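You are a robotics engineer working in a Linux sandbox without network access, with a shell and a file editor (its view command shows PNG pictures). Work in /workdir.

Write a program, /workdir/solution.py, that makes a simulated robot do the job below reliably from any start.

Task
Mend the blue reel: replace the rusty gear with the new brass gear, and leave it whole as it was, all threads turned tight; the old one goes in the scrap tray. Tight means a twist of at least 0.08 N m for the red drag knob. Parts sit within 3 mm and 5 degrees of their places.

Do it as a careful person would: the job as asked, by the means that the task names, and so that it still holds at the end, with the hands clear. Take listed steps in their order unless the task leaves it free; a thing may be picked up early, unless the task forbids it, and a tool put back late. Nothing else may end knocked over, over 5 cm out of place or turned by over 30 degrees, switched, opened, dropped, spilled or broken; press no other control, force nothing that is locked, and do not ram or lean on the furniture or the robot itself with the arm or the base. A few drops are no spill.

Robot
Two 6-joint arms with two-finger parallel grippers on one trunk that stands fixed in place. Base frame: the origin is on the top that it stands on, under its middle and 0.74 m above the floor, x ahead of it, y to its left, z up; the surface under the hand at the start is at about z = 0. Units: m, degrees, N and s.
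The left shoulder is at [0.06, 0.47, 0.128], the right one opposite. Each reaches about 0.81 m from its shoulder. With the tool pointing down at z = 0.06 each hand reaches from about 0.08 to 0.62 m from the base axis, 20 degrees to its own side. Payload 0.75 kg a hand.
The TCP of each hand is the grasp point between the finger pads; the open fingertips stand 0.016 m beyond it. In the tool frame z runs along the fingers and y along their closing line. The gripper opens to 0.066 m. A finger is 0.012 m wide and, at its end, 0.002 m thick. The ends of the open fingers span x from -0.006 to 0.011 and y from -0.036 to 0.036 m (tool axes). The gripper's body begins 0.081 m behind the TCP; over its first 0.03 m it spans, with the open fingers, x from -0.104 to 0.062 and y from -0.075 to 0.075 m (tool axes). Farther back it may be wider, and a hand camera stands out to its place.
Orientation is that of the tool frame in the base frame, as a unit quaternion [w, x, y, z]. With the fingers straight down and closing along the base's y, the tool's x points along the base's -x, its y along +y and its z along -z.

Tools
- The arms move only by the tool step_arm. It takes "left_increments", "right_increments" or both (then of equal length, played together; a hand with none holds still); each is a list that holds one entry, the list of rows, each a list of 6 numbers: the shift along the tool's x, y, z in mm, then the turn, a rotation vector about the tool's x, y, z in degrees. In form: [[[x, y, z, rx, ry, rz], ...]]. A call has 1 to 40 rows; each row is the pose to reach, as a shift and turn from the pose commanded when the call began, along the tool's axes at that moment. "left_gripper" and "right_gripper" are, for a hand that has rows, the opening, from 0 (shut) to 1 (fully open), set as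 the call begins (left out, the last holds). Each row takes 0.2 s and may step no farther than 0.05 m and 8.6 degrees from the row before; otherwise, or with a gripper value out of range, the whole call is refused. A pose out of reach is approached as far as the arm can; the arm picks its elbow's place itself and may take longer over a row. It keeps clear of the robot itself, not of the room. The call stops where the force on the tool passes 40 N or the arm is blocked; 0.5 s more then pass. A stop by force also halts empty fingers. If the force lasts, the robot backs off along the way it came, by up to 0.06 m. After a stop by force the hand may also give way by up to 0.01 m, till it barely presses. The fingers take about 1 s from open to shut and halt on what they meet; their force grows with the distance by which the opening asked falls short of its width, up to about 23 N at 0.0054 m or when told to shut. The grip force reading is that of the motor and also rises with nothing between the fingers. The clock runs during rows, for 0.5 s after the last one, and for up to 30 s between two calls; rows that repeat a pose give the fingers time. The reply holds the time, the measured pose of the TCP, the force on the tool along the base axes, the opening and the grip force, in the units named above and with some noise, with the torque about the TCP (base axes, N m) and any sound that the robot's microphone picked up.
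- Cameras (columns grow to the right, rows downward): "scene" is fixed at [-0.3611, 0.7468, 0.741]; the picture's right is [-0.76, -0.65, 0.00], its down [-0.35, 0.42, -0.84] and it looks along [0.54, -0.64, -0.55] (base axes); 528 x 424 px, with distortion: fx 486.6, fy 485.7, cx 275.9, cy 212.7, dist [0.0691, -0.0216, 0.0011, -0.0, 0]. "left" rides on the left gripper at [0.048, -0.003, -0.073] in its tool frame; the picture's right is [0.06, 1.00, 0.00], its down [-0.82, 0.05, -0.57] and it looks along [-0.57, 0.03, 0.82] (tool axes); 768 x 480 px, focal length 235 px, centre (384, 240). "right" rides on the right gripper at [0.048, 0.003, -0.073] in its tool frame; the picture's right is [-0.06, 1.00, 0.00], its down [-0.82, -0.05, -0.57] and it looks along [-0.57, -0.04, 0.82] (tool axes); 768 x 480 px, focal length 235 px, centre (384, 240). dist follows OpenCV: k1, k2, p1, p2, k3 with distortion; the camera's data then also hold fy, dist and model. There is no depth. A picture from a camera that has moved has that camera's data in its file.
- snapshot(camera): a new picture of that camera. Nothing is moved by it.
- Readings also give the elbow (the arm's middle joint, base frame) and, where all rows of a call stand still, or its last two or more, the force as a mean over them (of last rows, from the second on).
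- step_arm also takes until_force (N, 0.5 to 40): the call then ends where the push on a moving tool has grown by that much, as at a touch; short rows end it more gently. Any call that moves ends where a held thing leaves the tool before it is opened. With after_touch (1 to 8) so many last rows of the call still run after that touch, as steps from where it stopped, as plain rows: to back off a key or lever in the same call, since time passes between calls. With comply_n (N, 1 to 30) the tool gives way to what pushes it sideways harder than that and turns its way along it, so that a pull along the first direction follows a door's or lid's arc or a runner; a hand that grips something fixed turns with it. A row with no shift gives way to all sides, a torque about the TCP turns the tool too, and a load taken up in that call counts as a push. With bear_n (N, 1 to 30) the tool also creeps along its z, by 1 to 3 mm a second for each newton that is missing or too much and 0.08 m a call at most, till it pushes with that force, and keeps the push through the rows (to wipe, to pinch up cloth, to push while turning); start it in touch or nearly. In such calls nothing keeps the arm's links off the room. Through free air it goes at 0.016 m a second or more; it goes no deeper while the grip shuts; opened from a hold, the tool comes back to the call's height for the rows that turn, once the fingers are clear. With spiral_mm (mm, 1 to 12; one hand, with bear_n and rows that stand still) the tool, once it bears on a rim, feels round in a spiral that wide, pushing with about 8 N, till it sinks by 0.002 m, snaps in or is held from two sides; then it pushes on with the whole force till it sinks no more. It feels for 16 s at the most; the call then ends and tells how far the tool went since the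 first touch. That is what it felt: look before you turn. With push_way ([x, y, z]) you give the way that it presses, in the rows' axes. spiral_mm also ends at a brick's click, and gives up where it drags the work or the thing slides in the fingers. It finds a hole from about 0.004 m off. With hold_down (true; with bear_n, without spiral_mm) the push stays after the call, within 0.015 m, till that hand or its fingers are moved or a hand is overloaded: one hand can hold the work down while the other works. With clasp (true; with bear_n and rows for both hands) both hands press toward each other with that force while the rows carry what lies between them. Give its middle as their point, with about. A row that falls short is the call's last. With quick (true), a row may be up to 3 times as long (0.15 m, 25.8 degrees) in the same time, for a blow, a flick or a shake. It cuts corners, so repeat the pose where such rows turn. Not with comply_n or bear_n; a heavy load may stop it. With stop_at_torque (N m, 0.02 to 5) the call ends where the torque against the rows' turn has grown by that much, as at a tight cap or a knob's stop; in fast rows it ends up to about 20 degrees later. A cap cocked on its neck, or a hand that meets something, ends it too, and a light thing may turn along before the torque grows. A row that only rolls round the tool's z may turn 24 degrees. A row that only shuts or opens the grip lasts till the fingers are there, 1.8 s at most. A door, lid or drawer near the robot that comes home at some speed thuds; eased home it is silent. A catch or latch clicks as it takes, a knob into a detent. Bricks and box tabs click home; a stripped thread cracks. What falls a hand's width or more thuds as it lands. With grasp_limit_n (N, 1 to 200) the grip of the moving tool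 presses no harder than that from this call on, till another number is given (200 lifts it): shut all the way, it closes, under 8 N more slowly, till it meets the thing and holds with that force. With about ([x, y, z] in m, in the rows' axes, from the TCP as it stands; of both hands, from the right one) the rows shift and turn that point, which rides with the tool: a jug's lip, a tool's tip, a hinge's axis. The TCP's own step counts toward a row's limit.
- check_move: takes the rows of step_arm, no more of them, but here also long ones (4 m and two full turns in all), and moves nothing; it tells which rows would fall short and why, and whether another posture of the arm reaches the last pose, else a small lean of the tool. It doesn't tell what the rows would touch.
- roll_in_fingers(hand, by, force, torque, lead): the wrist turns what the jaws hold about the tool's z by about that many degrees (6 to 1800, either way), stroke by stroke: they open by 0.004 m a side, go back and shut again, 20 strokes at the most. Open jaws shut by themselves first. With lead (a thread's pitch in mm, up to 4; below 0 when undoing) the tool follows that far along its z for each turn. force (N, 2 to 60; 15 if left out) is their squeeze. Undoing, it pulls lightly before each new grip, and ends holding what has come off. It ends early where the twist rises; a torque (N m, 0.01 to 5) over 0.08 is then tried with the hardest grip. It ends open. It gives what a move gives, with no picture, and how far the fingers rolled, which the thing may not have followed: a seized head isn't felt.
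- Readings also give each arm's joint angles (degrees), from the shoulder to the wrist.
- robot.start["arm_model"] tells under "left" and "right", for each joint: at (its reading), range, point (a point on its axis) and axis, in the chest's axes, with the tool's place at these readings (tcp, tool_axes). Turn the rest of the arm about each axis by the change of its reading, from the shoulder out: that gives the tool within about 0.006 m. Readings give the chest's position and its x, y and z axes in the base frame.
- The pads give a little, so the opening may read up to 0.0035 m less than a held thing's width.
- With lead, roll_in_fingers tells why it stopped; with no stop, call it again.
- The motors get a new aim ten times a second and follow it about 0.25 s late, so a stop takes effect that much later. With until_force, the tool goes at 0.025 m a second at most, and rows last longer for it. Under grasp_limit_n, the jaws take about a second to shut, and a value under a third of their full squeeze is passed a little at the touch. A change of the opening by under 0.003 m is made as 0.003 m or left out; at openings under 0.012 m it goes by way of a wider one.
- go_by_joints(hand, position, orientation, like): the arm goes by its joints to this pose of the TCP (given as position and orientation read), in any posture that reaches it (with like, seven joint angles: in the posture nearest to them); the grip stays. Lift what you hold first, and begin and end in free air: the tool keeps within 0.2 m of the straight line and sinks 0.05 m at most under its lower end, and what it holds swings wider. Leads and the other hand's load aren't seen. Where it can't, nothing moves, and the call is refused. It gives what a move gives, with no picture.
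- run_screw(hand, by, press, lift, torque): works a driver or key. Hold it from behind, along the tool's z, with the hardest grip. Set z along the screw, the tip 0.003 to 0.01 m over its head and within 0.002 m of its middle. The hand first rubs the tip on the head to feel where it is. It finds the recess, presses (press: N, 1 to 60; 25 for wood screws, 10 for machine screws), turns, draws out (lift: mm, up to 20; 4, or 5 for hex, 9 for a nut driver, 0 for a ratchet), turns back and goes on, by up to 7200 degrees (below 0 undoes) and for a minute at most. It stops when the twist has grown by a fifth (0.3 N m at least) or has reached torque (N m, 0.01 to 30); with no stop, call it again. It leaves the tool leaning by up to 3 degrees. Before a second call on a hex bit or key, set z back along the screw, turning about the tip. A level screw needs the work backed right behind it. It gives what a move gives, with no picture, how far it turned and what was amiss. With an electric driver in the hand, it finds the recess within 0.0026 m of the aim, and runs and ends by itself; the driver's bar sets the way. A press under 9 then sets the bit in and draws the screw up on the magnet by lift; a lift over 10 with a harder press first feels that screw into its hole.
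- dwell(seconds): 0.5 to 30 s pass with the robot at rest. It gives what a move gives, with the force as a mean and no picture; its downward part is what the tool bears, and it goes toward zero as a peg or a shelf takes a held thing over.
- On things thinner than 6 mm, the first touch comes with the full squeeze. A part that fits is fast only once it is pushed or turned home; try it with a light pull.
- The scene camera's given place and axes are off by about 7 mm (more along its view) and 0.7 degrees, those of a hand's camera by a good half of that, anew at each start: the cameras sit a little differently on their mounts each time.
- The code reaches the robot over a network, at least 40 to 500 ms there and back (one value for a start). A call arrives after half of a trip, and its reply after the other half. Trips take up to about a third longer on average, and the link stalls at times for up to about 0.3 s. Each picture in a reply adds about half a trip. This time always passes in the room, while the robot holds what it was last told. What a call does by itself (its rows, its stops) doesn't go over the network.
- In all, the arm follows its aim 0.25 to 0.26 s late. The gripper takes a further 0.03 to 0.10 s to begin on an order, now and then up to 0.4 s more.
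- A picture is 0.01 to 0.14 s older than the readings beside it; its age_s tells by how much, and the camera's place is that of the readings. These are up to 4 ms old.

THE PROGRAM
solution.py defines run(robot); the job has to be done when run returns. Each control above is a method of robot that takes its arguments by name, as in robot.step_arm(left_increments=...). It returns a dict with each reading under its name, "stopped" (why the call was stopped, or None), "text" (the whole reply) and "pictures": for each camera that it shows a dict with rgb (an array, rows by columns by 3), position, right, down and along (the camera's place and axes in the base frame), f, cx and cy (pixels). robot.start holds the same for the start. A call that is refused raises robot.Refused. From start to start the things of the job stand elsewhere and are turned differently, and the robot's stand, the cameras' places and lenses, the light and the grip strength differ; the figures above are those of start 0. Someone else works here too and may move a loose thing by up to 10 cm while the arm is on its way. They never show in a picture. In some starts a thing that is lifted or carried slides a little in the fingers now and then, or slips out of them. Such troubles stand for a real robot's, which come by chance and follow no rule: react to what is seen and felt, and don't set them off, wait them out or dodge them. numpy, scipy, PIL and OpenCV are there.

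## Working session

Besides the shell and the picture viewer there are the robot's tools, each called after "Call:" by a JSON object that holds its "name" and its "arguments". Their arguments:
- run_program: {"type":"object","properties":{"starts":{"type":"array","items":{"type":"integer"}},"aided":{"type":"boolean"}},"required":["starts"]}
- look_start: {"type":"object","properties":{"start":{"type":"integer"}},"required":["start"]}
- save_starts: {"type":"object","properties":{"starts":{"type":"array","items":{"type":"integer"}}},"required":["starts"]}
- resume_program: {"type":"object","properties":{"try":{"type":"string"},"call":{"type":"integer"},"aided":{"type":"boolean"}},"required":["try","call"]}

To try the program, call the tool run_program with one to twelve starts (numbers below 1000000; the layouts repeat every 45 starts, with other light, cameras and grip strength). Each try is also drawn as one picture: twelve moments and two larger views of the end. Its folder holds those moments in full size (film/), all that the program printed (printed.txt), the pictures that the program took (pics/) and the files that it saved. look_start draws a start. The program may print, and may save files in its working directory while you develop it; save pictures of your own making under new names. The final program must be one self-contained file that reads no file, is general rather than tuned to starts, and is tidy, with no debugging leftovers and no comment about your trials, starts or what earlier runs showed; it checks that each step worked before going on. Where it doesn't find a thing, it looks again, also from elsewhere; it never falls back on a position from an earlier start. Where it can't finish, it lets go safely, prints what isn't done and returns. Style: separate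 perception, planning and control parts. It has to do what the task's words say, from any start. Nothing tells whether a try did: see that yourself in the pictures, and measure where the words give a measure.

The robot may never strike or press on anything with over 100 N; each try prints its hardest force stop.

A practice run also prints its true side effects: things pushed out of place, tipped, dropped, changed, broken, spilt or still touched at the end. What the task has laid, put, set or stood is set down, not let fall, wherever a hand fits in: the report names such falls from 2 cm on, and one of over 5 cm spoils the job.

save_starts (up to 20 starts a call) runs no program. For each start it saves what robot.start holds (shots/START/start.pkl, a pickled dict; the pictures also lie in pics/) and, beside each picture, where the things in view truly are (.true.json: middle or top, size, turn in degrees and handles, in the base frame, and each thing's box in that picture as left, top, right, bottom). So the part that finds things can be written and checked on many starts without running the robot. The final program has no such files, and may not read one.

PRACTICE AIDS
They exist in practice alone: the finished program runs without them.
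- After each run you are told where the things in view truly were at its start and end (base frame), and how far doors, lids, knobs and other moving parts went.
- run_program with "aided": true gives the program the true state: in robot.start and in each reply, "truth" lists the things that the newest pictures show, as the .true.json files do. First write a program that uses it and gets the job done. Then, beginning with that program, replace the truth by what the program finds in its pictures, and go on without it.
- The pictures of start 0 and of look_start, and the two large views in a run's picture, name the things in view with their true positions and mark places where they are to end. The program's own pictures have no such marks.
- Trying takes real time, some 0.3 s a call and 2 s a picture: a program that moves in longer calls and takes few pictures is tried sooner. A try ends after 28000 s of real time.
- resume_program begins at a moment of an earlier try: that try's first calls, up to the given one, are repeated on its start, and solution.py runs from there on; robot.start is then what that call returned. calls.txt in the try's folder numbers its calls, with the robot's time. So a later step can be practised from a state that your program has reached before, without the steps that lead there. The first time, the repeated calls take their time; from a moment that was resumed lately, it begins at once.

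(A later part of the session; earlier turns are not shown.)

```bash
cd /workdir && W=170 tmp/ev 045_start121 0 9999 | head -150
```

```text
 0 ===== survey
 9 TRUE brass gear [223. 228. 10. 0.]
 9 TRUE gold spool [155. 0. 133. 0.]
 9 TRUE red drag knob [155. 0. 169. 0.]
 9 TRUE blue reel [168. 21. 91. 0.]
 9 TRUE scrap tray [85. -231. 11. 0.]
 139 ===== unscrew_knob
 275 TRUE red drag knob [155. 0. 175. 0.]
 280 ===== strip_reel
 286 < grip held [1.3 0.3 15.5] t179.7 lean 0
 287 < choose_place ([216.4 -157.9 6.3], 60) leans {np.float64(0.0)} room 23
 287 > set_down [216.4 -157.9 6.3] 60 0 
 311 TRUE red drag knob [219. -159. 10. 0.]
 322 < grip held [1.8 -0. 50.1] t179.9 lean 0
 326 < choose_place ([288.4 -97.9 6.3], 15) leans {np.float64(0.0)} room 23
 326 > set_down [288.4 -97.9 6.3] 15 0 
 351 TRUE spool bearing [155. 1. 125. 0.]
 351 TRUE gold spool [290. -99. 26. 0.]
 351 TRUE rusty gear [155. 1. 116. 0.]
 363 < grip held [0.8 0.6 17.5] t179.8 lean 0
 366 < choose_place ([204.4 -229.9 6.3], 60) leans {np.float64(0.0)} room 33
 366 > set_down [204.4 -229.9 6.3] 60 0 
 393 TRUE spool bearing [207. -230. 4. 0.]
 395 ===== scrap_rusty_gear
 434 < grip held [1.4 -0.3 17.4] t179.8 lean 0
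 438 < choose_grasp (45.05, 0, 0) pitch 0 askew 0.00 room 27
 438 > set_down [81. -232. 10.3] 45.05 0 
 458 TRUE rusty gear [83. -233. 10. 0.]
 478 ===== build_reel
 507 < choose_grasp (-55.45, 0, 0) pitch 0 askew 0.00 room 77
 533 < grip held [0.8 -0.6 18.5] t179.8 lean 0
 540 TRUE brass gear [154. -1. 192. 0.]
 550 TRUE brass gear [155. -1. 170. 2.]
 550 < load_has_shifted False brass gear true tilt [2]
 570 TRUE brass gear [155. 0. 116. 0.]
 600 STOP stopped in row 3 (right hand): the force on the tool passed its limit at 40 N (the readings are from after the stop) [206.2 -229.8 26.] gap 0.0
 600 !! set_gap the right arm was stopped: stopped in row 3 (right hand): the force on the tool passed its limit at 40 N (the readings are from after the stop)
 600 > recover #267
 619 > search bearing #279
 619 > orbit [204.2 -229.8 21.] 
 662 < fit_any_pose views [67, 68, 69, 70] from [204.2 -229.8 12.5] -> ([201.7 -227.3 2.9] t1.3, 0.4134) middle [201.7 -227.2 6.9]
 662 < choose_grasp (99.79, 0, 0) pitch 0 askew 0.00 room 28
 698 < choose_grasp (99.79, 0, 0) pitch 0 askew 0.00 room 28
 714 < grip held [1.9 -0.3 17.5] t179.9 lean 0
 723 SABOTAGE bearing [248.6 -65.7 85.4]
 727 !! put_on_shaft sabotage 0.919
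 727 > recover #312
 736 TRUE spool bearing [230. -21. 4. 180.]
 740 > search bearing #320
 740 > orbit [238.8 -60.7 21.] 
 784 < fit_any_pose views [77, 78, 79, 80] from [238.8 -60.7 12.5] -> ([215.6 -66.3 10.8] t50.7, 0.1995) middle [212.5 -66.1 13.4]
 858 < new_things views [81, 82, 83, 84, 85, 86, 87, 88, 89, 90, 91] [227.2 -22.7 8.3] [203.2 -6.4 73.1] [208.2 40. 1.9] [189.5 -11.9 38.9]
 858 > orbit [227.2 -22.7 21.] 
 898 < fit_any_pose views [92, 93, 94, 95] from [227.2 -22.7 12.5] -> ([228.3 -22. 3.2] t3.8, 0.5135) middle [228.5 -22. 7.2]
 898 < choose_grasp (159.4, 24, 0) pitch 0 askew 0.00 room -2
 939 < choose_grasp (159.4, 24, 0) pitch 0 askew 0.00 room -2
 956 !! grip something is in the way of the right hand
 956 > recover #386
 968 TRUE brass gear [160. 0. 116. 3.]
 968 TRUE blue reel [172. 21. 91. 3.]
 972 > search bearing #396
 972 > orbit [228.5 -22. 21.] 
 1013 < fit_any_pose views [102, 103, 104, 105] from [228.5 -22. 12.5] -> ([227.3 -21.1 2.6] t7.8, 0.4281) middle [227.9 -21.2 6.5]
 1013 < choose_grasp (-0.471, -18, 0) pitch 0 askew 0.00 room -4
 1051 < choose_grasp (-0.471, -27, 0) pitch 0 askew 0.00 room -4
 1066 < feel_way False
 1066 !! pick_up something is in the way to the bearing
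 1066 > recover #426
 1082 TRUE brass gear [154. 0. 116. 0.]
 1082 TRUE blue reel [168. 21. 91. 0.]
 1092 > search bearing #437
 1143 < new_things views [112, 113, 114, 115, 116, 117, 118, 119, 120, 121, 122] [230.1 -8.2 19.6] [211.7 34.9 15.5] [205.2 7.9 68.8] [97. -245.2 -10.4] [150. 9.2 74.8] [
 1143 > orbit [230.1 -8.2 20.3] 
 1186 < fit_any_pose views [123, 124, 125, 126] from [230.1 -8.2 11.8] -> ([232.2 -16.6 4.2] t3.4, 0.3404) middle [232.5 -16.5 8.2]
 1186 < choose_grasp (-0.4865, -27, 0) pitch 0 askew 0.00 room -2
 1221 < choose_grasp (-10.49, -18, 0) pitch 0 askew 0.00 room -2
 1237 < feel_way False
 1237 !! pick_up something is in the way to the bearing
 1237 > recover #486
 1245 STOP stopped in row 9 (left hand): the force on the tool passed its limit at 40 N (the readings are from after the stop) [262.2 -17.7 121.8] gap 0.026
 1245 !! recover the left arm was stopped: stopped in row 9 (left hand): the force on the tool passed its limit at 40 N (the readings are from after the stop)
 1245 > recover #490
 1263 TRUE brass gear [206. -7. 122. 6.]
 1263 TRUE spool bearing [234. -21. 5. 174.]
 1263 TRUE gold spool [304. -95. 26. 0.]
 1263 TRUE blue reel [225. 11. 99. 6.]
 1268 < read_reel None
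 1277 < read_reel None
 1286 < read_reel None
 1316 > search bearing #527
 1316 > orbit [232.5 -16.5 20.3] 
 1325 STOP stopped in row 24 (left hand): the force on the tool passed its limit at 40 N (the readings are from after the stop) [221.7 -12.6 131.5] gap 0.0655
 1325 !! travel the left arm was stopped: stopped in row 24 (left hand): the force on the tool passed its limit at 40 N (the readings are from after the stop)
 1325 > recover #532
 1354 > search bearing #546
 1405 < new_things views [148, 149, 150, 151, 152, 153, 154, 155, 156, 157, 158] [266.2 0.6 83.6] [215.1 25. 46.8] [97.5 -244. -9.1] [155.7 13.9 22.2] [284.4 -12.8 120.1]
 1405 > orbit [97.5 -244. 20.3] 
 1405 > orbit [155.7 13.9 29.7] 
 1456 < fit_any_pose views [159, 160, 161, 162] from [155.7 13.9 21.2] -> ([157.2 9.7 9.3] t73.5, 0.1564) middle [161. 8.9 10.4]
 1456 > orbit [156.3 2.9 125.7] 
 1511 < fit_any_pose views [163, 164, 165, 166] from [156.3 2.9 117.2] -> ([181.5 3.3 112.8] t80.4, 0.2048) middle [177.6 3.2 113.5]
 1511 > orbit [214. -48. 20.3] 
 1558 STOP stopped in row 6 (left hand): the force on the tool passed its limit at 45 N (the readings are from after the stop) [238.4 -45.3 143.7] gap 0.066
 1558 !! travel the left arm was stopped: stopped in row 6 (left hand): the force on the tool passed its limit at 45 N (the readings are from after the stop)
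 1558 > recover #608
 1589 > search bearing #622
 1640 < new_things views [170, 171, 172, 173, 174, 175, 176, 177, 178, 179, 180] [252.5 14. 94.4] [210.2 30.3 53.9] [98.2 -243.8 -8.2] [284.8 -12.5 120.]
 1640 > orbit [98.2 -243.8 20.3] 
 1640 > orbit [156.3 2.9 125.7] 
 1679 < fit_any_pose views [181, 182, 183, 184] from [156.3 2.9 117.2] -> ([181.6 9.4 110.5] t82.8, 0.1879) middle [177.8 8.4 111.]
 1679 > orbit [256. -42. 20.3] 
 1723 STOP stopped in row 6 (left hand): the force on the tool passed its limit at 40 N (the readings are from after the stop) [283.7 -36.7 131.6] gap 0.0653
 1723 !! travel the left arm was stopped: stopped in row 6 (left hand): the force on the tool passed its limit at 40 N (the readings are from after the stop)
 1723 > recover #663
 1752 > search bearing #676
 1803 < new_things views [188, 189, 190, 191, 192, 193, 194, 195, 196, 197, 198] [267.4 -0.1 82.2] [200.4 14.4 25.3] [97.1 -245.8 -10.4] [159.4 7. 12.2] [287. -16.8 119.2
 1803 > orbit [200.4 14.4 29.7] 
 1848 STOP stopped in row 8 (left hand): the force on the tool passed its limit at 47 N (the readings are from after the stop) [247.8 23.5 132.] gap 0.066
 1848 !! travel the left arm was stopped: stopped in row 8 (left hand): the force on the tool passed its limit at 47 N (the readings are from after the stop)
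 1848 > recover #712
 1879 > search bearing #726
 1930 < new_things views [205, 206, 207, 208, 209, 210, 211, 212, 213, 214, 215] [267. 0.1 82.4] [208.7 9. 22.4] [97.1 -245.1 -10.3] [158.4 9.4 15.] [286.5 -15.9 119.4]
 1930 > orbit [208.7 9. 29.7] 
 1942 STOP stopped in row 21 (left hand): the force on the tool passed its limit at 45 N (the readings are from after the stop) [243.4 21.8 142.4] gap 0.066
 1942 !! travel the left arm was stopped: stopped in row 21 (left hand): the force on the tool passed its limit at 45 N (the readings are from after the stop)
 1942 > recover #755
 1971 > search bearing #769
 2022 < new_things views [219, 220, 221, 222, 223, 224, 225, 226, 227, 228, 229] [267.1 0.1 82.5] [200.1 13.4 23.4] [97.3 -242.6 -8.3] [158.9 8.7 14.7] [286.5 -15.7 119.3
 2022 > orbit [200.1 13.4 29.7] 
 2055 STOP stopped in row 8 (left hand): the force on the tool passed its limit at 47 N (the readings are from after the stop) [247.9 23.5 131.] gap 0.066
 2055 !! travel the left arm was stopped: stopped in row 8 (left hand): the force on the tool passed its limit at 47 N (the readings are from after the stop)
 2055 ===== withdraw
 2055 > recover #803
```

```bash
cd /workdir && for r in 117 120 121 214 215 216 217 218 219 224; do echo "== $r"; grep -E "STOP|!!|ASKEW|load_has_shifted [TF]" runs/045_start$r/log.txt | sed -e 's/; the commanded pose is now the measured one//' -e 's/  */ /g' | cut -c1-170 | uniq -f1 | head -40; done
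```

```text
== 117
 477 !! put_on_shaft sabotage 0.923
 644 !! grip the fingers do not hold the brass gear
 774 < load_has_shifted False brass gear true tilt [1]
 817 STOP stopped in row 3 (right hand): the held thing left the tool [ 49.2 -180.6 62.3] gap 0.0
 817 !! move the right arm was stopped: stopped in row 3 (right hand): the held thing left the tool
 1022 !! thread_on the bearing does not go onto the shaft
 1068 !! grip the fingers do not hold the bearing
 1188 < load_has_shifted False bearing true tilt [2]
 1241 < load_has_shifted False spool true tilt [2]
 1293 < load_has_shifted False drag knob true tilt [1]
 1414 STOP stopped in row 5 (right hand): the torque grew by the amount asked [155.3 -53.9 180.5] gap 0.0364
== 120
 628 !! thread_on the brass gear does not go onto the shaft
 723 < load_has_shifted False brass gear true tilt [2]
 789 !! put_on_shaft sabotage 0.501
 1199 < load_has_shifted False bearing true tilt [180]
 1336 < load_has_shifted False spool true tilt [2]
 1475 !! thread_on the drag knob does not go onto the shaft
 1552 < load_has_shifted False drag knob true tilt [0]
 1680 STOP stopped in row 33 (right hand): the torque grew by the amount asked [155.1 -50.8 179. ] gap 0.0363
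== 121
 550 < load_has_shifted False brass gear true tilt [2]
 600 STOP stopped in row 3 (right hand): the force on the tool passed its limit at 40 N (the readings are from after the stop) [ 206.2 -229.8 26. ] gap 0.0
 600 !! set_gap the right arm was stopped: stopped in row 3 (right hand): the force on the tool passed its limit at 40 N (the readings are from after the stop)
 727 !! put_on_shaft sabotage 0.919
 956 !! grip something is in the way of the right hand
 1066 !! pick_up something is in the way to the bearing
 1245 STOP stopped in row 9 (left hand): the force on the tool passed its limit at 40 N (the readings are from after the stop) [262.2 -17.7 121.8] gap 0.026
 1245 !! recover the left arm was stopped: stopped in row 9 (left hand): the force on the tool passed its limit at 40 N (the readings are from after the stop)
 1325 STOP stopped in row 24 (left hand): the force on the tool passed its limit at 40 N (the readings are from after the stop) [221.7 -12.6 131.5] gap 0.0655
 1325 !! travel the left arm was stopped: stopped in row 24 (left hand): the force on the tool passed its limit at 40 N (the readings are from after the stop)
 1558 STOP stopped in row 6 (left hand): the force on the tool passed its limit at 45 N (the readings are from after the stop) [238.4 -45.3 143.7] gap 0.066
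 1558 !! travel the left arm was stopped: stopped in row 6 (left hand): the force on the tool passed its limit at 45 N (the readings are from after the stop)
 1723 STOP stopped in row 6 (left hand): the force on the tool passed its limit at 40 N (the readings are from after the stop) [283.7 -36.7 131.6] gap 0.0653
 1723 !! travel the left arm was stopped: stopped in row 6 (left hand): the force on the tool passed its limit at 40 N (the readings are from after the stop)
 1848 STOP stopped in row 8 (left hand): the force on the tool passed its limit at 47 N (the readings are from after the stop) [247.8 23.5 132. ] gap 0.066
 1848 !! travel the left arm was stopped: stopped in row 8 (left hand): the force on the tool passed its limit at 47 N (the readings are from after the stop)
 1942 STOP stopped in row 21 (left hand): the force on the tool passed its limit at 45 N (the readings are from after the stop) [243.4 21.8 142.4] gap 0.066
 1942 !! travel the left arm was stopped: stopped in row 21 (left hand): the force on the tool passed its limit at 45 N (the readings are from after the stop)
 2055 STOP stopped in row 8 (left hand): the force on the tool passed its limit at 47 N (the readings are from after the stop) [247.9 23.5 131. ] gap 0.066
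 2055 !! travel the left arm was stopped: stopped in row 8 (left hand): the force on the tool passed its limit at 47 N (the readings are from after the stop)
== 214
 475 STOP stopped in row 3 (left hand): the held thing left the tool [158.9 -42. 197.5] gap 0.0
 475 !! move the left arm was stopped: stopped in row 3 (left hand): the held thing left the tool
 1168 !! see_reel the right hand cannot reach [-0.015 -0.036 0.3 ]
 1178 !! see_reel the right hand cannot reach [-0.015 -0.037 0.3 ]
 1194 !! rest the right hand cannot reach [-0.015 -0.037 0.3 ]
 1210 !! rest the right hand cannot reach [-0.015 -0.038 0.3 ]
 1226 !! rest the right hand cannot reach [-0.016 -0.039 0.3 ]
 1234 !! rest the right hand cannot reach [-0.015 -0.039 0.3 ]
 1242 !! rest the right hand cannot reach [-0.016 -0.04 0.3 ]
 1250 !! rest the right hand cannot reach [-0.017 -0.041 0.3 ]
 1267 !! rest the right hand cannot reach [-0.017 -0.042 0.3 ]
 1283 !! rest the right hand cannot reach [-0.018 -0.043 0.3 ]
== 215
 484 !! put_on_shaft sabotage 0.750
 1161 < load_has_shifted False brass gear true tilt [1]
 1213 !! put_on_shaft sabotage 0.897
 1374 !! see_held the bearing does not sit in the fingers as it should
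 1381 STOP stopped in row 7 (right hand): the held thing left the tool [ 64.2 -202.8 264. ] gap 0.0
 1381 !! travel the right arm was stopped: stopped in row 7 (right hand): the held thing left the tool
 1719 < load_has_shifted False bearing true tilt [178]
 1755 STOP stopped in row 1 (right hand): the held thing left the tool [ 227.5 -375. 118.9] gap 0.0
 1755 !! travel the right arm was stopped: stopped in row 1 (right hand): the held thing left the tool
 2004 ASKEW spool 1.0
 2241 < load_has_shifted False spool true tilt [2]
 2369 < load_has_shifted False drag knob true tilt [21]
== 216
 580 < load_has_shifted False brass gear true tilt [1]
 646 !! put_on_shaft sabotage 0.053
 1025 < load_has_shifted False bearing true tilt [178]
 1086 < load_has_shifted False spool true tilt [2]
 1142 !! put_on_shaft sabotage 0.559
 1340 < load_has_shifted False drag knob true tilt [1]
 1478 STOP stopped in row 4 (right hand): the torque grew by the amount asked [140.6 -44.4 174.5] gap 0.0365
== 217
 523 < load_has_shifted False brass gear true tilt [2]
 583 !! put_on_shaft sabotage 0.548
 696 !! grip something is in the way of the right hand
 1049 ASKEW bearing 0.49
 1486 !! thread_on the bearing does not go onto the shaft
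 1557 !! grip the fingers do not hold the bearing
 1993 < load_has_shifted False bearing true tilt [178]
 2059 < load_has_shifted False spool true tilt [1]
 2110 !! put_on_shaft sabotage 0.515
 2304 < load_has_shifted False drag knob true tilt [0]
 2427 STOP stopped in row 33 (right hand): the torque grew by the amount asked [160.1 -53.5 179.6] gap 0.0367
== 218
 546 < load_has_shifted False brass gear true tilt [13]
 606 < load_has_shifted False bearing true tilt [1]
 739 < load_has_shifted False spool true tilt [3]
 744 !! slide_home the spool sticks on the shaft
 794 < load_has_shifted False drag knob true tilt [0]
 900 STOP stopped in row 5 (right hand): the torque grew by the amount asked [152.2 -44.4 178.1] gap 0.0364
== 219
 469 < load_has_shifted False brass gear true tilt [2]
 508 STOP stopped in row 2 (right hand): the force on the tool passed its limit at 40 N (the readings are from after the stop) [ 240.5 -230.8 23.8] gap 0.0
 508 !! move the right arm was stopped: stopped in row 2 (right hand): the force on the tool passed its limit at 40 N (the readings are from after the stop)
 625 !! put_on_shaft sabotage 0.066
 862 STOP stopped in row 3 (right hand): the force on the tool passed its limit at 44 N (the readings are from after the stop) [ 136.9 -175.3 36.4] gap 0.0264
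 862 !! move the right arm was stopped: stopped in row 3 (right hand): the force on the tool passed its limit at 44 N (the readings are from after the stop)
 1004 < load_has_shifted False bearing true tilt [1]
 1134 !! thread_on the spool does not go onto the shaft
 1166 !! examine the spool is not where it was
 1474 < load_has_shifted False spool true tilt [1]
 1519 < load_has_shifted False drag knob true tilt [0]
 1625 STOP stopped in row 4 (right hand): the torque grew by the amount asked [144.2 -49.2 174.6] gap 0.0363
== 224
 525 < load_has_shifted False brass gear true tilt [2]
 596 < load_has_shifted False bearing true tilt [18]
 662 < load_has_shifted False spool true tilt [2]
 713 !! put_on_shaft sabotage 0.271
 935 STOP stopped in row 6 (right hand): the held thing left the tool [160.9 -8.9 201.3] gap 0.007
 935 !! line_up the right arm was stopped: stopped in row 6 (right hand): the held thing left the tool
 1066 < load_has_shifted False drag knob true tilt [0]
 1088 !! run_knob_down something is in the way of the right hand
 1217 STOP stopped in row 6 (right hand): the torque grew by the amount asked [162.2 -2.9 179.4] gap 0.0364
```

```bash
cd /workdir && W=200 tmp/lt 045_start121 570 620; echo; W=200 tmp/lt 045_start219 485 530; echo;  W=200 tmp/lt 045_start219 840 880; ls runs/045_start121 | head -20; sed -n 255,270p runs/045_start121/calls.txt | cut -c1-400
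```

```text
 570 < travel [153.3 -1.2 208.5] err [1.1 -0. -0.5] gap 0.066
 570 TRUE brass gear [155. 0. 116. 0.]
 574 < fit_outlines views [58, 59, 60] from [152.2 -1.1 174.] t0.0 -> ([153. -0.3 174.] t0.0, 0.7374)
 574 < fit_outlines views [58, 59, 60] from [153. -0.3 174.] t0.0 -> ([152.2 -0.4 174.] t0.0, 0.2851)
 574 < read_reel count 1 tip [152.2 -0.4 174.] axis [153. -0.3 174.] lift 0.0
 574 > pick_up bearing #247
 574 > examine bearing [205. -228.6 23.8] t180.0 
 585 < travel [168.7 -208. 99.4] err [0. -0.5 0.6] gap 0.066
 587 < move [241. -250. 99.] err [-0.4 -0.5 0.3] gap 0.066
 590 < move [204.6 -229.4 84.1] err [-0.4 -0.8 0.3] gap 0.066
 590 < fit_outlines views [61, 62, 63] from [204.2 -229.8 6.3] t0.0 -> ([204.1 -231.4 6.3] t0.0, 0.3833)
 592 < move [204.8 -230.8 83.2] err [-0.1 -0.8 -0.5] gap 0.066
 595 < move [205.4 -231.2 64.] err [0.1 -0.6 0.3] gap 0.035
 597 < move [204.8 -230.1 44.6] err [-0. 0. 0.8] gap 0.035
 597 < feel_way True
 597 > grip bearing [204.1 -231.4 6.3] t0.0 (60, 0) 0.0022 
 598 < move [205.1 -230.1 24.5] err [0.3 -0.1 0.7] gap 0.035
 600 STOP stopped in row 3 (right hand): the force on the tool passed its limit at 40 N (the readings are from after the stop) [206.2 -229.8 26.] gap 0.0
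 600 !! set_gap the right arm was stopped: stopped in row 3 (right hand): the force on the tool passed its limit at 40 N (the readings are from after the stop)
 600 > recover #267
 615 < travel [151.7 0.3 208.7] err [-0.5 0.7 -0.2] gap 0.066
 619 < fit_outlines views [64, 65, 66] from [152.2 -0.4 174.] t0.0 -> ([153. -0.2 174.] t0.0, 0.7421)
 619 < fit_outlines views [64, 65, 66] from [153. -0.2 174.] t0.0 -> ([152.3 -0.4 174.] t0.0, 0.2885)
 619 < read_reel count 1 tip [152.3 -0.4 174.] axis [153. -0.2 174.] lift 0.0
 619 > search bearing #279
 619 > orbit [204.2 -229.8 21.] 

 487 < travel [145.1 -50.1 207.1] err [0.8 -1.4 1.7] gap 0.066
 487 TRUE brass gear [155. -50. 116. 0.]
 490 < fit_outlines views [58, 59, 60] from [144.2 -48.7 170.5] t0.0 -> ([144.3 -48.5 170.5] t0.0, 0.7394)
 490 < fit_outlines views [58, 59, 60] from [144.3 -48.5 170.5] t0.0 -> ([144. -48.7 170.5] t0.0, 0.3229)
 490 < read_reel count 1 tip [144. -48.7 170.5] axis [144.3 -48.5 170.5] lift 0.0
 490 > pick_up bearing #251
 490 > examine bearing [240.3 -228.9 21.4] t180.0 
 496 < travel [197.5 -229.7 96.1] err [-0.8 -0.8 -0.2] gap 0.066
 498 < move [282. -230.1 95.9] err [-0.3 -1.2 -0.5] gap 0.066
 499 < move [239.8 -228.4 81.9] err [-0.6 0.5 0.5] gap 0.066
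 499 < fit_outlines views [61, 62, 63] from [240.3 -230.4 3.9] t0.0 -> ([241. -231.9 3.9] t0.0, 0.3402)
 501 < move [241.6 -230.6 81.7] err [0.5 -0.2 0.3] gap 0.066
 504 < move [240.2 -231.6 61.2] err [-1. -0.4 0.] gap 0.035
 505 < move [240.8 -230.6 42.1] err [-0.3 -0.2 0.7] gap 0.035
 505 < feel_way True
 505 > grip bearing [241. -231.9 3.9] t0.0 (90, 0) 0.0022 
 506 < move [240.3 -231. 21.9] err [-0.7 -0.6 0.5] gap 0.035
 507 < grip held [1.2 -0.7 17.2] t179.9 lean 0
 508 STOP stopped in row 2 (right hand): the force on the tool passed its limit at 40 N (the readings are from after the stop) [240.5 -230.8 23.8] gap 0.0
 508 !! move the right arm was stopped: stopped in row 2 (right hand): the force on the tool passed its limit at 40 N (the readings are from after the stop)
 508 > recover #272
 517 < travel [143.5 -49.4 207.5] err [-0.5 -0.7 2.] gap 0.066
 519 TRUE spool bearing [259. -229. 4. 0.]
 520 < fit_outlines views [64, 65, 66] from [144. -48.7 170.5] t0.0 -> ([144.3 -48.8 170.5] t0.0, 0.7418)
 520 < fit_outlines views [64, 65, 66] from [144.3 -48.8 170.5] t0.0 -> ([143.9 -48.8 170.5] t0.0, 0.3359)
 520 < read_reel count 1 tip [143.9 -48.8 170.5] axis [144.3 -48.8 170.5] lift 0.0
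 520 > search bearing #282
 520 > orbit [241.2 -232.1 18.6] 
 527 < travel [224.3 -254.6 64.3] err [0.1 -0.2 0.7] gap 0.066

 846 < travel [141.8 -48.9 207.] err [-2.3 -0.1 1.5] gap 0.066
 849 < fit_outlines views [96, 97, 98] from [144.1 -48.8 170.5] t0.0 -> ([144.4 -48.6 170.5] t0.0, 0.7417)
 849 < fit_outlines views [96, 97, 98] from [144.4 -48.6 170.5] t0.0 -> ([144.1 -48.7 170.5] t0.0, 0.3554)
 849 < read_reel count 1 tip [144.1 -48.7 170.5] axis [144.4 -48.6 170.5] lift 0.0
 849 > pick_up bearing #383
 849 < choose_grasp (15.42, 0, 0) pitch 0 askew 0.00 room 2
 856 < travel [136.6 -180.7 77.9] err [-0.2 -0.8 0.1] gap 0.066
 860 < move [136.4 -180.8 57.7] err [-0.3 -0.3 0.6] gap 0.026
 861 < move [137.1 -179. 38.] err [0.3 0.9 0.2] gap 0.026
 861 < feel_way True
 861 > grip bearing [135.3 -180.3 0.3] t0.0 0.0022 
 862 STOP stopped in row 3 (right hand): the force on the tool passed its limit at 44 N (the readings are from after the stop) [136.9 -175.3 36.4] gap 0.0264
 862 !! move the right arm was stopped: stopped in row 3 (right hand): the force on the tool passed its limit at 44 N (the readings are from after the stop)
 862 > recover #389
 875 < travel [143.9 -48.6 207.5] err [-0.2 0.1 2.] gap 0.066
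 876 TRUE rusty gear [143. -205. 10. 0.]
 878 < fit_outlines views [99, 100, 101] from [144.1 -48.7 170.5] t0.0 -> ([144.5 -48.7 170.5] t0.0, 0.7402)
 878 < fit_outlines views [99, 100, 101] from [144.5 -48.7 170.5] t0.0 -> ([144.2 -48.9 170.5] t0.0, 0.3436)
 878 < read_reel count 1 tip [144.2 -48.9 170.5] axis [144.5 -48.7 170.5] lift 0.0
 878 > search bearing #400
 878 > orbit [135.3 -180.3 18.6] 
calls.txt
ck
film
film.png
fits.pkl
log.txt
pics
printed.txt
solution.py
start.pkl
views
255 579.5 s check_move
256 584.8 s step_arm
257 585.2 s snapshot
258 587.4 s step_arm
259 587.7 s snapshot
260 589.6 s step_arm
261 590.0 s snapshot
262 591.9 s step_arm
263 593.8 s step_arm
264 595.3 s step_arm
265 597.0 s step_arm
266 598.5 s step_arm
267 599.9 s step_arm
268 601.8 s dwell
269 603.0 s step_arm
270 604.8 s step_arm
```

```bash
cd /workdir && W=200 tmp/lt 045_start121 898 1270
```

```text
 898 < travel [243.9 -52.8 83.9] err [2.1 -0.7 1.1] gap 0.0655
 898 < fit_any_pose views [92, 93, 94, 95] from [227.2 -22.7 12.5] -> ([228.3 -22. 3.2] t3.8, 0.5135) middle [228.5 -22. 7.2]
 898 < choose_grasp (159.4, 24, 0) pitch 0 askew 0.00 room -2
 935 < travel [152.4 0.1 208.9] err [0.1 0.6 -0.1] gap 0.0655
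 939 < fit_outlines views [96, 97, 98] from [152.3 -0.5 174.] t0.0 -> ([152.9 -0.4 174.] t0.0, 0.7414)
 939 < fit_outlines views [96, 97, 98] from [152.9 -0.4 174.] t0.0 -> ([152.3 -0.5 174.] t0.0, 0.2799)
 939 < read_reel count 1 tip [152.3 -0.5 174.] axis [152.9 -0.4 174.] lift 0.0
 939 > pick_up bearing #380
 939 < choose_grasp (159.4, 24, 0) pitch 0 askew 0.00 room -2
 949 < travel [255.3 -31.3 76.8] err [1. 0.3 0.7] gap 0.0655
 953 < move [246.6 -28.3 57.3] err [-0.3 0.7 0.4] gap 0.0255
 954 < move [243.3 -26.5 42.8] err [4.3 -0.5 3.2] gap 0.0255
 954 < feel_way True
 954 > grip bearing [228.5 -22. 3.2] t0.0 0.0022 
 956 < move [242.7 -24.7 27.2] err [11.3 -1.7 5.9] gap 0.0255
 956 !! grip something is in the way of the right hand
 956 > recover #386
 968 < travel [152.5 -0.1 208.9] err [0.2 0.4 -0.1] gap 0.0655
 968 TRUE brass gear [160. 0. 116. 3.]
 968 TRUE blue reel [172. 21. 91. 3.]
 972 < fit_outlines views [99, 100, 101] from [152.3 -0.5 174.] t0.0 -> ([158.1 -0.3 174.] t0.0, 0.7388)
 972 < fit_outlines views [99, 100, 101] from [158.1 -0.3 174.] t0.0 -> ([161.1 0.2 174.] t0.0, 0.413)
 972 < read_reel count 1 tip [158.1 -0.3 174.] axis [158.1 -0.3 174.] lift 0.0
 972 > search bearing #396
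 972 > orbit [228.5 -22. 21.] 
 984 < travel [243.8 -28. 64.1] err [0.9 -0.6 0.8] gap 0.0655
 992 < travel [216.1 -54.3 116.] err [-0.4 -0.3 1.] gap 0.0655
 1006 < travel [221.4 -3.6 123.9] err [-1.4 1.3 0.6] gap 0.0655
 1013 < travel [288.8 -29.6 106.6] err [2. -0.7 -0.1] gap 0.0655
 1013 < fit_any_pose views [102, 103, 104, 105] from [228.5 -22. 12.5] -> ([227.3 -21.1 2.6] t7.8, 0.4281) middle [227.9 -21.2 6.5]
 1013 < choose_grasp (-0.471, -18, 0) pitch 0 askew 0.00 room -4
 1046 < travel [157.5 -0.3 209.] err [-0.6 0. 0.1] gap 0.0655
 1051 < fit_outlines views [106, 107, 108] from [158.1 -0.3 174.] t0.0 -> ([158.2 -0.2 174.] t0.0, 0.7411)
 1051 < fit_outlines views [106, 107, 108] from [158.2 -0.2 174.] t0.0 -> ([160.8 0. 174.] t0.0, 0.3692)
 1051 < read_reel count 1 tip [158.2 -0.2 174.] axis [158.2 -0.2 174.] lift 0.0
 1051 > pick_up bearing #421
 1051 < choose_grasp (-0.471, -27, 0) pitch 0 askew 0.00 room -4
 1061 < travel [261.1 -21.7 71.6] err [-0.3 -0.1 -0.] gap 0.0655
 1065 < move [256.7 -22.3 52.8] err [4.7 -0.6 0.3] gap 0.0258
 1066 < move [254.6 -23.1 37.1] err [11.4 -1.7 1.1] gap 0.0258
 1066 < feel_way False
 1066 !! pick_up something is in the way to the bearing
 1066 > recover #426
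 1082 < travel [157.9 0.2 208.6] err [-0.3 0.3 -0.4] gap 0.0655
 1082 TRUE brass gear [154. 0. 116. 0.]
 1082 TRUE blue reel [168. 21. 91. 0.]
 1086 < fit_outlines views [109, 110, 111] from [158.2 -0.2 174.] t0.0 -> ([152.2 -0.1 174.] t0.0, 0.7427)
 1086 < fit_outlines views [109, 110, 111] from [152.2 -0.1 174.] t0.0 -> ([151.6 0. 174.] t0.0, 0.2646)
 1086 < read_reel count 1 tip [151.6 0. 174.] axis [152.2 -0.1 174.] lift 0.0
 1086 > rest #436
 1092 < travel [220. -359.1 290.5] err [-0. 0.9 0.5] gap 0.0655
 1092 > search bearing #437
 1094 < travel [241.7 374.6 270.1] err [1.9 -1.3 -1.4] gap 0.066
 1098 < travel [113.9 284.3 258.3] err [-0.1 -0.7 -2.2] gap 0.066
 1102 < travel [143.2 174.4 264.] err [-0.9 -0.5 0.2] gap 0.066
 1109 < travel [290.9 255.7 268.5] err [0.1 -1. -2.] gap 0.066
 1112 < travel [301.8 146.3 299.9] err [-0.2 -0.6 -2.4] gap 0.066
 1116 < travel [280.8 64.2 301.8] err [-1.1 -1.7 -1.2] gap 0.066
 1120 < travel [222.3 106.1 279.7] err [-0.9 -0. -2.3] gap 0.066
 1128 < travel [148.6 29.8 232.2] err [-2.3 -0.1 -2.3] gap 0.066
 1136 < travel [149.9 29.3 235.6] err [-1.3 0.9 0.6] gap 0.066
 1140 < travel [152.6 11.6 229.9] err [-1.6 0.5 -2.3] gap 0.066
 1143 < travel [152.1 19.5 213.2] err [-2. 0.5 -2.6] gap 0.066
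 1143 < new_things views [112, 113, 114, 115, 116, 117, 118, 119, 120, 121, 122] [230.1 -8.2 19.6] [211.7 34.9 15.5] [205.2 7.9 68.8] [97. -245.2 -10.4] [150. 9.2 74.8] [194.2 32.9 45.9]
 1143 > orbit [230.1 -8.2 20.3] 
 1158 < travel [249.6 -0.5 83.7] err [-3. -0.3 -2.4] gap 0.066
 1167 < travel [256.7 28.3 44.8] err [-1.1 0.4 -2.7] gap 0.066
 1178 < travel [216.4 23.5 112.2] err [-2.3 -0.5 -2.1] gap 0.066
 1186 < travel [244. -2.8 59.7] err [-0.6 0.3 -2.9] gap 0.066
 1186 < fit_any_pose views [123, 124, 125, 126] from [230.1 -8.2 11.8] -> ([232.2 -16.6 4.2] t3.4, 0.3404) middle [232.5 -16.5 8.2]
 1186 < choose_grasp (-0.4865, -27, 0) pitch 0 askew 0.00 room -2
 1216 < travel [155.8 2. 206.1] err [-0.6 -0.4 -3.8] gap 0.066
 1221 < fit_outlines views [127, 128, 129] from [156.4 2.4 174.9] t0.0 -> ([156.4 3.3 174.9] t0.0, 0.671)
 1221 < fit_outlines views [127, 128, 129] from [156.4 3.3 174.9] t0.0 -> ([156.3 2.9 174.9] t0.0, 0.3065)
 1221 < read_reel count 1 tip [156.3 2.9 174.9] axis [156.4 3.3 174.9] lift 0.0
 1221 > pick_up bearing #480
 1221 < choose_grasp (-10.49, -18, 0) pitch 0 askew 0.00 room -2
 1232 < travel [253.2 -20.3 71.7] err [-2.2 0.4 -6.] gap 0.066
 1236 < move [255. -13.4 56.3] err [4.6 3. 0.5] gap 0.0267
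 1237 < move [249.4 -13.7 38.9] err [6.2 4.8 -0.8] gap 0.0269
 1237 < feel_way False
 1237 !! pick_up something is in the way to the bearing
 1237 > recover #486
 1245 STOP stopped in row 9 (left hand): the force on the tool passed its limit at 40 N (the readings are from after the stop) [262.2 -17.7 121.8] gap 0.026
 1245 !! recover the left arm was stopped: stopped in row 9 (left hand): the force on the tool passed its limit at 40 N (the readings are from after the stop)
 1245 > recover #490
 1252 > rest #494
 1257 < travel [240. 359.6 279.5] err [-0. -0.4 -0.5] gap 0.066
 1263 < travel [149.9 0.2 208.4] err [-1.7 0.2 -0.5] gap 0.0655
 1263 TRUE brass gear [206. -7. 122. 6.]
 1263 TRUE spool bearing [234. -21. 5. 174.]
 1263 TRUE gold spool [304. -95. 26. 0.]
 1263 TRUE blue reel [225. 11. 99. 6.]
 1268 < read_reel None
```

```bash
cd /workdir && W=200 tmp/lt 045_start215 2290 2480 | head -90; W=170 tmp/ev 045_start215 2480 9999 | head -40
```

```text
 2291 < move [162.5 -44. 196.] err [-0.3 -0.3 -0.7] gap 0.0367
 2294 < move [162.2 -47.2 197.3] err [0.3 0.1 0.6] gap 0.0367
 2305 < move [160.7 -44.5 195.5] err [0.1 0.6 -1.2] gap 0.0367
 2312 < move [164.3 -45.4 197.3] err [0.2 0.5 0.6] gap 0.037
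 2319 < move [160.4 -42.3 195.8] err [-0.5 0.7 -0.9] gap 0.037
 2326 < move [163.5 -48. 197.2] err [-0.3 -0.1 0.5] gap 0.037
 2333 < move [164.3 -43.8 197.1] err [-0.5 0.2 0.4] gap 0.0367
 2344 < move [160.4 -47.1 195.7] err [0.5 -0.2 -1.] gap 0.0367
 2351 < move [162.7 -41.6 197.] err [-0.5 0.4 0.3] gap 0.0367
 2362 < move [162.5 -47.2 196.3] err [1. 1.8 -0.4] gap 0.0367
 2369 > load_has_shifted 
 2369 TRUE red drag knob [157. -46. 174. 21.]
 2369 < fit_outlines views [224] from [160. -49.3 170.2] t2.6 -> ([161. -48.7 170.2] t2.6, 0.2734)
 2369 < load_has_shifted False drag knob true tilt [21]
 2372 SOUND ['heard: thud']
 2374 SOUND ['heard: thud, thud']
 2374 < move [160.3 -47.3 209.9] err [-0.1 0.3 1.4] gap 0.0506
 2376 < travel [161.6 -45.9 209.1] err [-0.2 0.7 0.5] gap 0.0658
 2376 TRUE red drag knob [68. -506. -730. 0.]
 2380 < fit_outlines views [225, 226, 227] from [161.8 -46.7 173.6] t0.0 -> ([158.7 -53. 173.6] t0.0, 0.4773)
 2380 < fit_outlines views [225, 226, 227] from [158.7 -53. 173.6] t0.0 -> ([159.4 -51.6 173.6] t0.0, 0.5784)
 2380 < read_reel count 3 tip [159.4 -51.6 173.6] axis [158.7 -53. 173.6] lift 0.0
 2380 > search drag knob #1034
 2380 > orbit [49.3 -182.1 39.3] 
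 2389 < travel [23.2 -169.4 83.9] err [-1.4 -0.3 -0.3] gap 0.0658
 2399 < travel [51.5 -211.3 85.5] err [1.1 -1.2 1.3] gap 0.0658
 2407 < travel [76.8 -181. 85.] err [-0.5 0.1 0.7] gap 0.0658
 2419 < travel [32.9 -197.4 79.8] err [-1.6 -0.3 0.8] gap 0.0658
 2419 < fit_any_pose views [228, 229, 230, 231] from [49.3 -182.1 20.3] -> ([67.1 -154.1 36.8] t133.3, 0.03472) middle [66.4 -147.2 30.3]
 2439 < travel [301.1 -510.9 280.2] err [0.1 1.5 0.3] gap 0.0658
 2442 < travel [212.5 -363.5 290.4] err [0.5 -1.6 0.7] gap 0.0658
 2445 < travel [133.1 -300.6 279.3] err [0.6 0.2 -0.4] gap 0.0658
 2448 < travel [224. -219.7 292.5] err [0.3 0.4 0.8] gap 0.0658
 2452 < travel [282.9 -280.5 302.8] err [0.4 -0.1 0.8] gap 0.0658
 2454 < travel [271.4 -152.6 312.2] err [-1.2 -0.8 0.5] gap 0.0658
 2460 < travel [122.7 -180.5 270.4] err [-0.3 -0.6 -0.5] gap 0.0658
 2463 < travel [156.9 -48.4 237.2] err [-0.7 -0.7 1.7] gap 0.0658
 2468 < travel [151.2 -77.3 220.9] err [-0.1 -0.2 -0.] gap 0.0658
 2474 < travel [157.9 -45.1 233.7] err [-0.3 0.5 -1.1] gap 0.0658
 2479 < travel [157.2 -46.1 209.8] err [-0.2 -0.2 0.1] gap 0.0658
 2479 < new_things views [232, 233, 234, 235, 236, 237, 238, 239, 240, 241, 242] 
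 2479 > spot drag knob 
 2479 < search_outlines views [232, 233, 234, 235, 236, 237, 238, 239, 240, 241, 242] from [200. -180. 6.] -> ([516. -62. 6.], 0.3409)
 2479 > rest #1070
 2488 > search drag knob #1071
 2533 < new_things views [243, 244, 245, 246, 247, 248, 249, 250, 251, 252, 253] 
 2533 > recover #1093
 2555 > search drag knob #1104
 2602 < new_things views [257, 258, 259, 260, 261, 262, 263, 264, 265, 266, 267] 
 2612 > search drag knob #1127
 2658 < new_things views [268, 269, 270, 271, 272, 273, 274, 275, 276, 277, 278] 
 2658 > recover #1150
 2681 > search drag knob #1161
 2728 < new_things views [282, 283, 284, 285, 286, 287, 288, 289, 290, 291, 292] 
 2737 > search drag knob #1184
 2782 < new_things views [293, 294, 295, 296, 297, 298, 299, 300, 301, 302, 303] 
 2782 > recover #1206
 2805 > search drag knob #1217
 2852 < new_things views [307, 308, 309, 310, 311, 312, 313, 314, 315, 316, 317] 
 2861 > search drag knob #1240
 2906 < new_things views [318, 319, 320, 321, 322, 323, 324, 325, 326, 327, 328] 
 2906 ===== withdraw
 2906 > recover #1262
```

```bash
cd /workdir && W=170 tmp/ev 045_start214 440 1170; W=200 tmp/lt 045_start214 1100 1200
```

```text
 445 < choose_grasp (-52.42, 22, 0) pitch 0 askew 0.00 room 94
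 467 < grip held [6.5 -0.5 17.9] t157.7 lean 22
 468 SABOTIP brass gear 5.7 161
 473 TRUE brass gear [155. -41. 195. 0.]
 475 STOP stopped in row 3 (left hand): the held thing left the tool [158.9 -42. 197.5] gap 0.0
 475 !! move the left arm was stopped: stopped in row 3 (left hand): the held thing left the tool
 475 > recover #230
 482 > orbit [154.5 -42.5 188.6] 
 492 TRUE brass gear [79. -45. 12. 91.]
 516 < fit_any_pose views [57, 58, 59, 60] from [154.5 -42.5 176.6] -> ([151.5 -50. 179.6] t105.5, 0.1681) middle [151.6 -55.3 178.2]
 558 > search brass gear #262
 558 > orbit [314. 140. 19.5] 
 593 < fit_any_pose views [64, 65, 66, 67] from [314. 140. 7.5] -> ([337.6 139.3 2.1] t152.5, 0.1029) middle [335.5 140.7 -2.7]
 664 < new_things views [68, 69, 70, 71, 72, 73, 74, 75, 76, 77, 78] [207.4 -18. 8.1] [202.7 -44.4 68.] [81.2 -43.9 10.2] [209.2 -51.5 9.2] [141.4 -20.5 89.8]
 664 > orbit [207.4 -18. 31.8] 
 705 < fit_any_pose views [79, 80, 81, 82] from [207.4 -18. 19.8] -> ([183.8 -22.2 30.4] t78.3, 0.2349) middle [185.2 -27.4 31.6]
 705 > orbit [81.2 -43.9 19.5] 
 749 < fit_any_pose views [83, 84, 85, 86] from [81.2 -43.9 7.5] -> ([82.6 -42. 14.1] t77.1, 0.5215) middle [77.8 -44.4 15.4]
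 749 < choose_grasp none
 749 > orbit [209.2 -51.5 31.8] 
 806 < fit_any_pose views [87, 88, 89, 90] from [209.2 -51.5 19.8] -> ([185.3 -68.4 32.2] t69.5, 0.1791) middle [190.5 -68.4 34.1]
 806 > orbit [154.5 -42.5 127.8] 
 860 < fit_any_pose views [91, 92, 93, 94] from [154.5 -42.5 115.8] -> ([155.2 -57.8 112.2] t95.2, 0.2056) middle [159.4 -54.3 111.7]
 860 > orbit [70. -42. 19.5] 
 904 < fit_any_pose views [95, 96, 97, 98] from [70. -42. 7.5] -> ([75.1 -45.6 15.9] t100.2, 0.5111) middle [79.9 -43.1 15.]
 904 < choose_grasp none
 924 > search brass gear #371
 968 < new_things views [99, 100, 101, 102, 103, 104, 105, 106, 107, 108, 109] [86.2 -45.7 13.9] [213.2 -55.5 72.5] [212.7 -5. -14.] [172.9 -79.9 92.9]
 968 > orbit [86.2 -45.7 23.5] 
 996 < fit_any_pose views [110, 111, 112, 113] from [86.2 -45.7 11.5] -> ([89.7 -43.4 13.2] t94.3, 0.505) middle [85. -46.1 12.8]
 996 < choose_grasp none
 996 > orbit [212.7 -5. 23.5] 
 1053 < fit_any_pose views [114, 115, 116, 117] from [212.7 -5. 11.5] -> ([190.8 -29.3 19.8] t112.6, 0.2393) middle [191.1 -24.2 17.7]
 1053 > orbit [160.6 -51.5 129.3] 
 1098 < fit_any_pose views [118, 119, 120, 121] from [160.6 -51.5 117.3] -> ([162.4 -43.4 111.2] t88.2, 0.1894) middle [157.2 -45. 111.4]
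 1098 > orbit [-10. -14. 23.5] 
 1128 SOUND ["right hand out of reach, approached as far as the arm can: row 16 (row 16: the arm would meet the robot's body; short by"]
 1140 < fit_any_pose views [122, 123, 124, 125] from [-10. -14. 11.5] -> ([-12.3 -43.8 38.3] t66.4, 0.2649) middle [-10.6 -39.1 40.5]
 1140 > recover #464
 1158 SOUND ["right hand out of reach, approached as far as the arm can: row 6 (row 6: the arm would meet the robot's body; short by 0"]
 1160 SOUND ["right hand out of reach, approached as far as the arm can: row 1 (row 1: the arm would meet the robot's body; short by 0"]
 1161 < read_reel None
 1165 SOUND ["right hand out of reach, approached as far as the arm can: row 12 (row 12: the arm would meet the robot's body; short by"]
 1167 SOUND ["right hand out of reach, approached as far as the arm can: row 1 (row 1: the arm would meet the robot's body; short by 0"]
 1168 SOUND ['right hand out of reach, approached as far as the arm can: row 2 (row 2: joint 6 at its end (1 is at the shoulder); shor']
 1168 !! see_reel the right hand cannot reach [-0.015 -0.036 0.3]
 1168 > recover #482
 1123 < travel [-26.5 -79.2 150.4] err [-0.9 -1.1 0.3] gap 0.066
 1128 SOUND ["right hand out of reach, approached as far as the arm can: row 16 (row 16: the arm would meet the robot's body; short by"]
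 1128 < travel [-43.5 -79.6 250.7] err [27.9 -0.2 116.1] gap 0.066
 1135 < travel [-50.8 -66.5 147.7] err [-0.4 -0.7 0.5] gap 0.066
 1140 < travel [-50.8 -67. 146.4] err [-0.3 -1.3 -0.8] gap 0.066
 1140 < fit_any_pose views [122, 123, 124, 125] from [-10. -14. 11.5] -> ([-12.3 -43.8 38.3] t66.4, 0.2649) middle [-10.6 -39.1 40.5]
 1140 > recover #464
 1158 SOUND ["right hand out of reach, approached as far as the arm can: row 6 (row 6: the arm would meet the robot's body; short by 0"]
 1158 < travel [-15.5 -58.3 299.] err [-176.1 -6.8 91.5] gap 0.066
 1160 SOUND ["right hand out of reach, approached as far as the arm can: row 1 (row 1: the arm would meet the robot's body; short by 0"]
 1161 < fit_outlines views [126, 127, 128] from [160.6 -51.5 175.5] t0.0 -> ([156.5 -56.4 175.4] t0.0, 0)
 1161 < fit_outlines views [126, 127, 128] from [160.6 -51.5 172.5] t0.0 -> ([155.6 -59.3 172.5] t0.0, 0)
 1161 < fit_outlines views [126, 127, 128] from [160.6 -51.5 172.5] t0.0 -> ([155.6 -59.3 172.5] t0.0, 0)
 1161 < fit_outlines views [126, 127, 128] from [160.6 -51.5 172.5] t0.0 -> ([155.6 -59.3 172.5] t0.0, 0)
 1161 < fit_outlines views [126, 127, 128] from [160.6 -51.5 172.5] t0.0 -> ([155.6 -59.3 172.5] t0.0, 0)
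 1161 < read_reel None
 1165 SOUND ["right hand out of reach, approached as far as the arm can: row 12 (row 12: the arm would meet the robot's body; short by"]
 1166 < travel [-14. -36. 289.6] err [-174.7 15.4 72.1] gap 0.066
 1167 SOUND ["right hand out of reach, approached as far as the arm can: row 1 (row 1: the arm would meet the robot's body; short by 0"]
 1168 SOUND ['right hand out of reach, approached as far as the arm can: row 2 (row 2: joint 6 at its end (1 is at the shoulder); shor']
 1168 < fit_outlines views [129, 130, 131] from [160.6 -51.5 175.5] t0.0 -> ([187.3 -62.5 170.1] t0.0, 0.1064)
 1168 < fit_outlines views [129, 130, 131] from [160.6 -51.5 172.5] t0.0 -> ([182.1 -66.5 172.5] t0.0, 0.1631)
 1168 < fit_outlines views [129, 130, 131] from [160.6 -51.5 172.5] t0.0 -> ([142.8 -47.2 172.5] t0.0, 0.1265)
 1168 < fit_outlines views [129, 130, 131] from [160.6 -51.5 172.5] t0.0 -> ([173.7 -28.3 172.5] t0.0, 0.3571)
 1168 < fit_outlines views [129, 130, 131] from [160.6 -51.5 172.5] t0.0 -> ([156.7 -50.3 172.5] t0.0, 0.5485)
 1168 < fit_outlines views [129, 130, 131] from [156.7 -50.3 172.5] t0.0 -> ([158.3 -50.6 172.5] t0.0, 0.3798)
 1168 < read_reel count 0 tip [158.3 -50.6 172.5] axis [156.7 -50.3 172.5] lift 0.0
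 1168 !! see_reel the right hand cannot reach [-0.015 -0.036 0.3]
 1168 > recover #482
 1172 SOUND ['right hand out of reach, approached as far as the arm can: row 1 (row 1: joint 6 at its end (1 is at the shoulder); shor']
 1174 !! see_reel the right hand cannot reach [-0.015 -0.036 0.3]
 1174 > recover #485
 1178 !! see_reel the right hand cannot reach [-0.015 -0.037 0.3]
 1178 > recover #488
 1182 !! see_reel the right hand cannot reach [-0.015 -0.037 0.3]
 1182 > recover #491
 1186 !! see_reel the right hand cannot reach [-0.015 -0.037 0.3]
 1186 > recover #494
 1190 !! see_reel the right hand cannot reach [-0.015 -0.037 0.3]
 1190 ===== withdraw
 1190 > recover #497
 1194 > rest #500
 1194 !! rest the right hand cannot reach [-0.015 -0.037 0.3]
 1194 > recover #500
 1198 > recover #503
```

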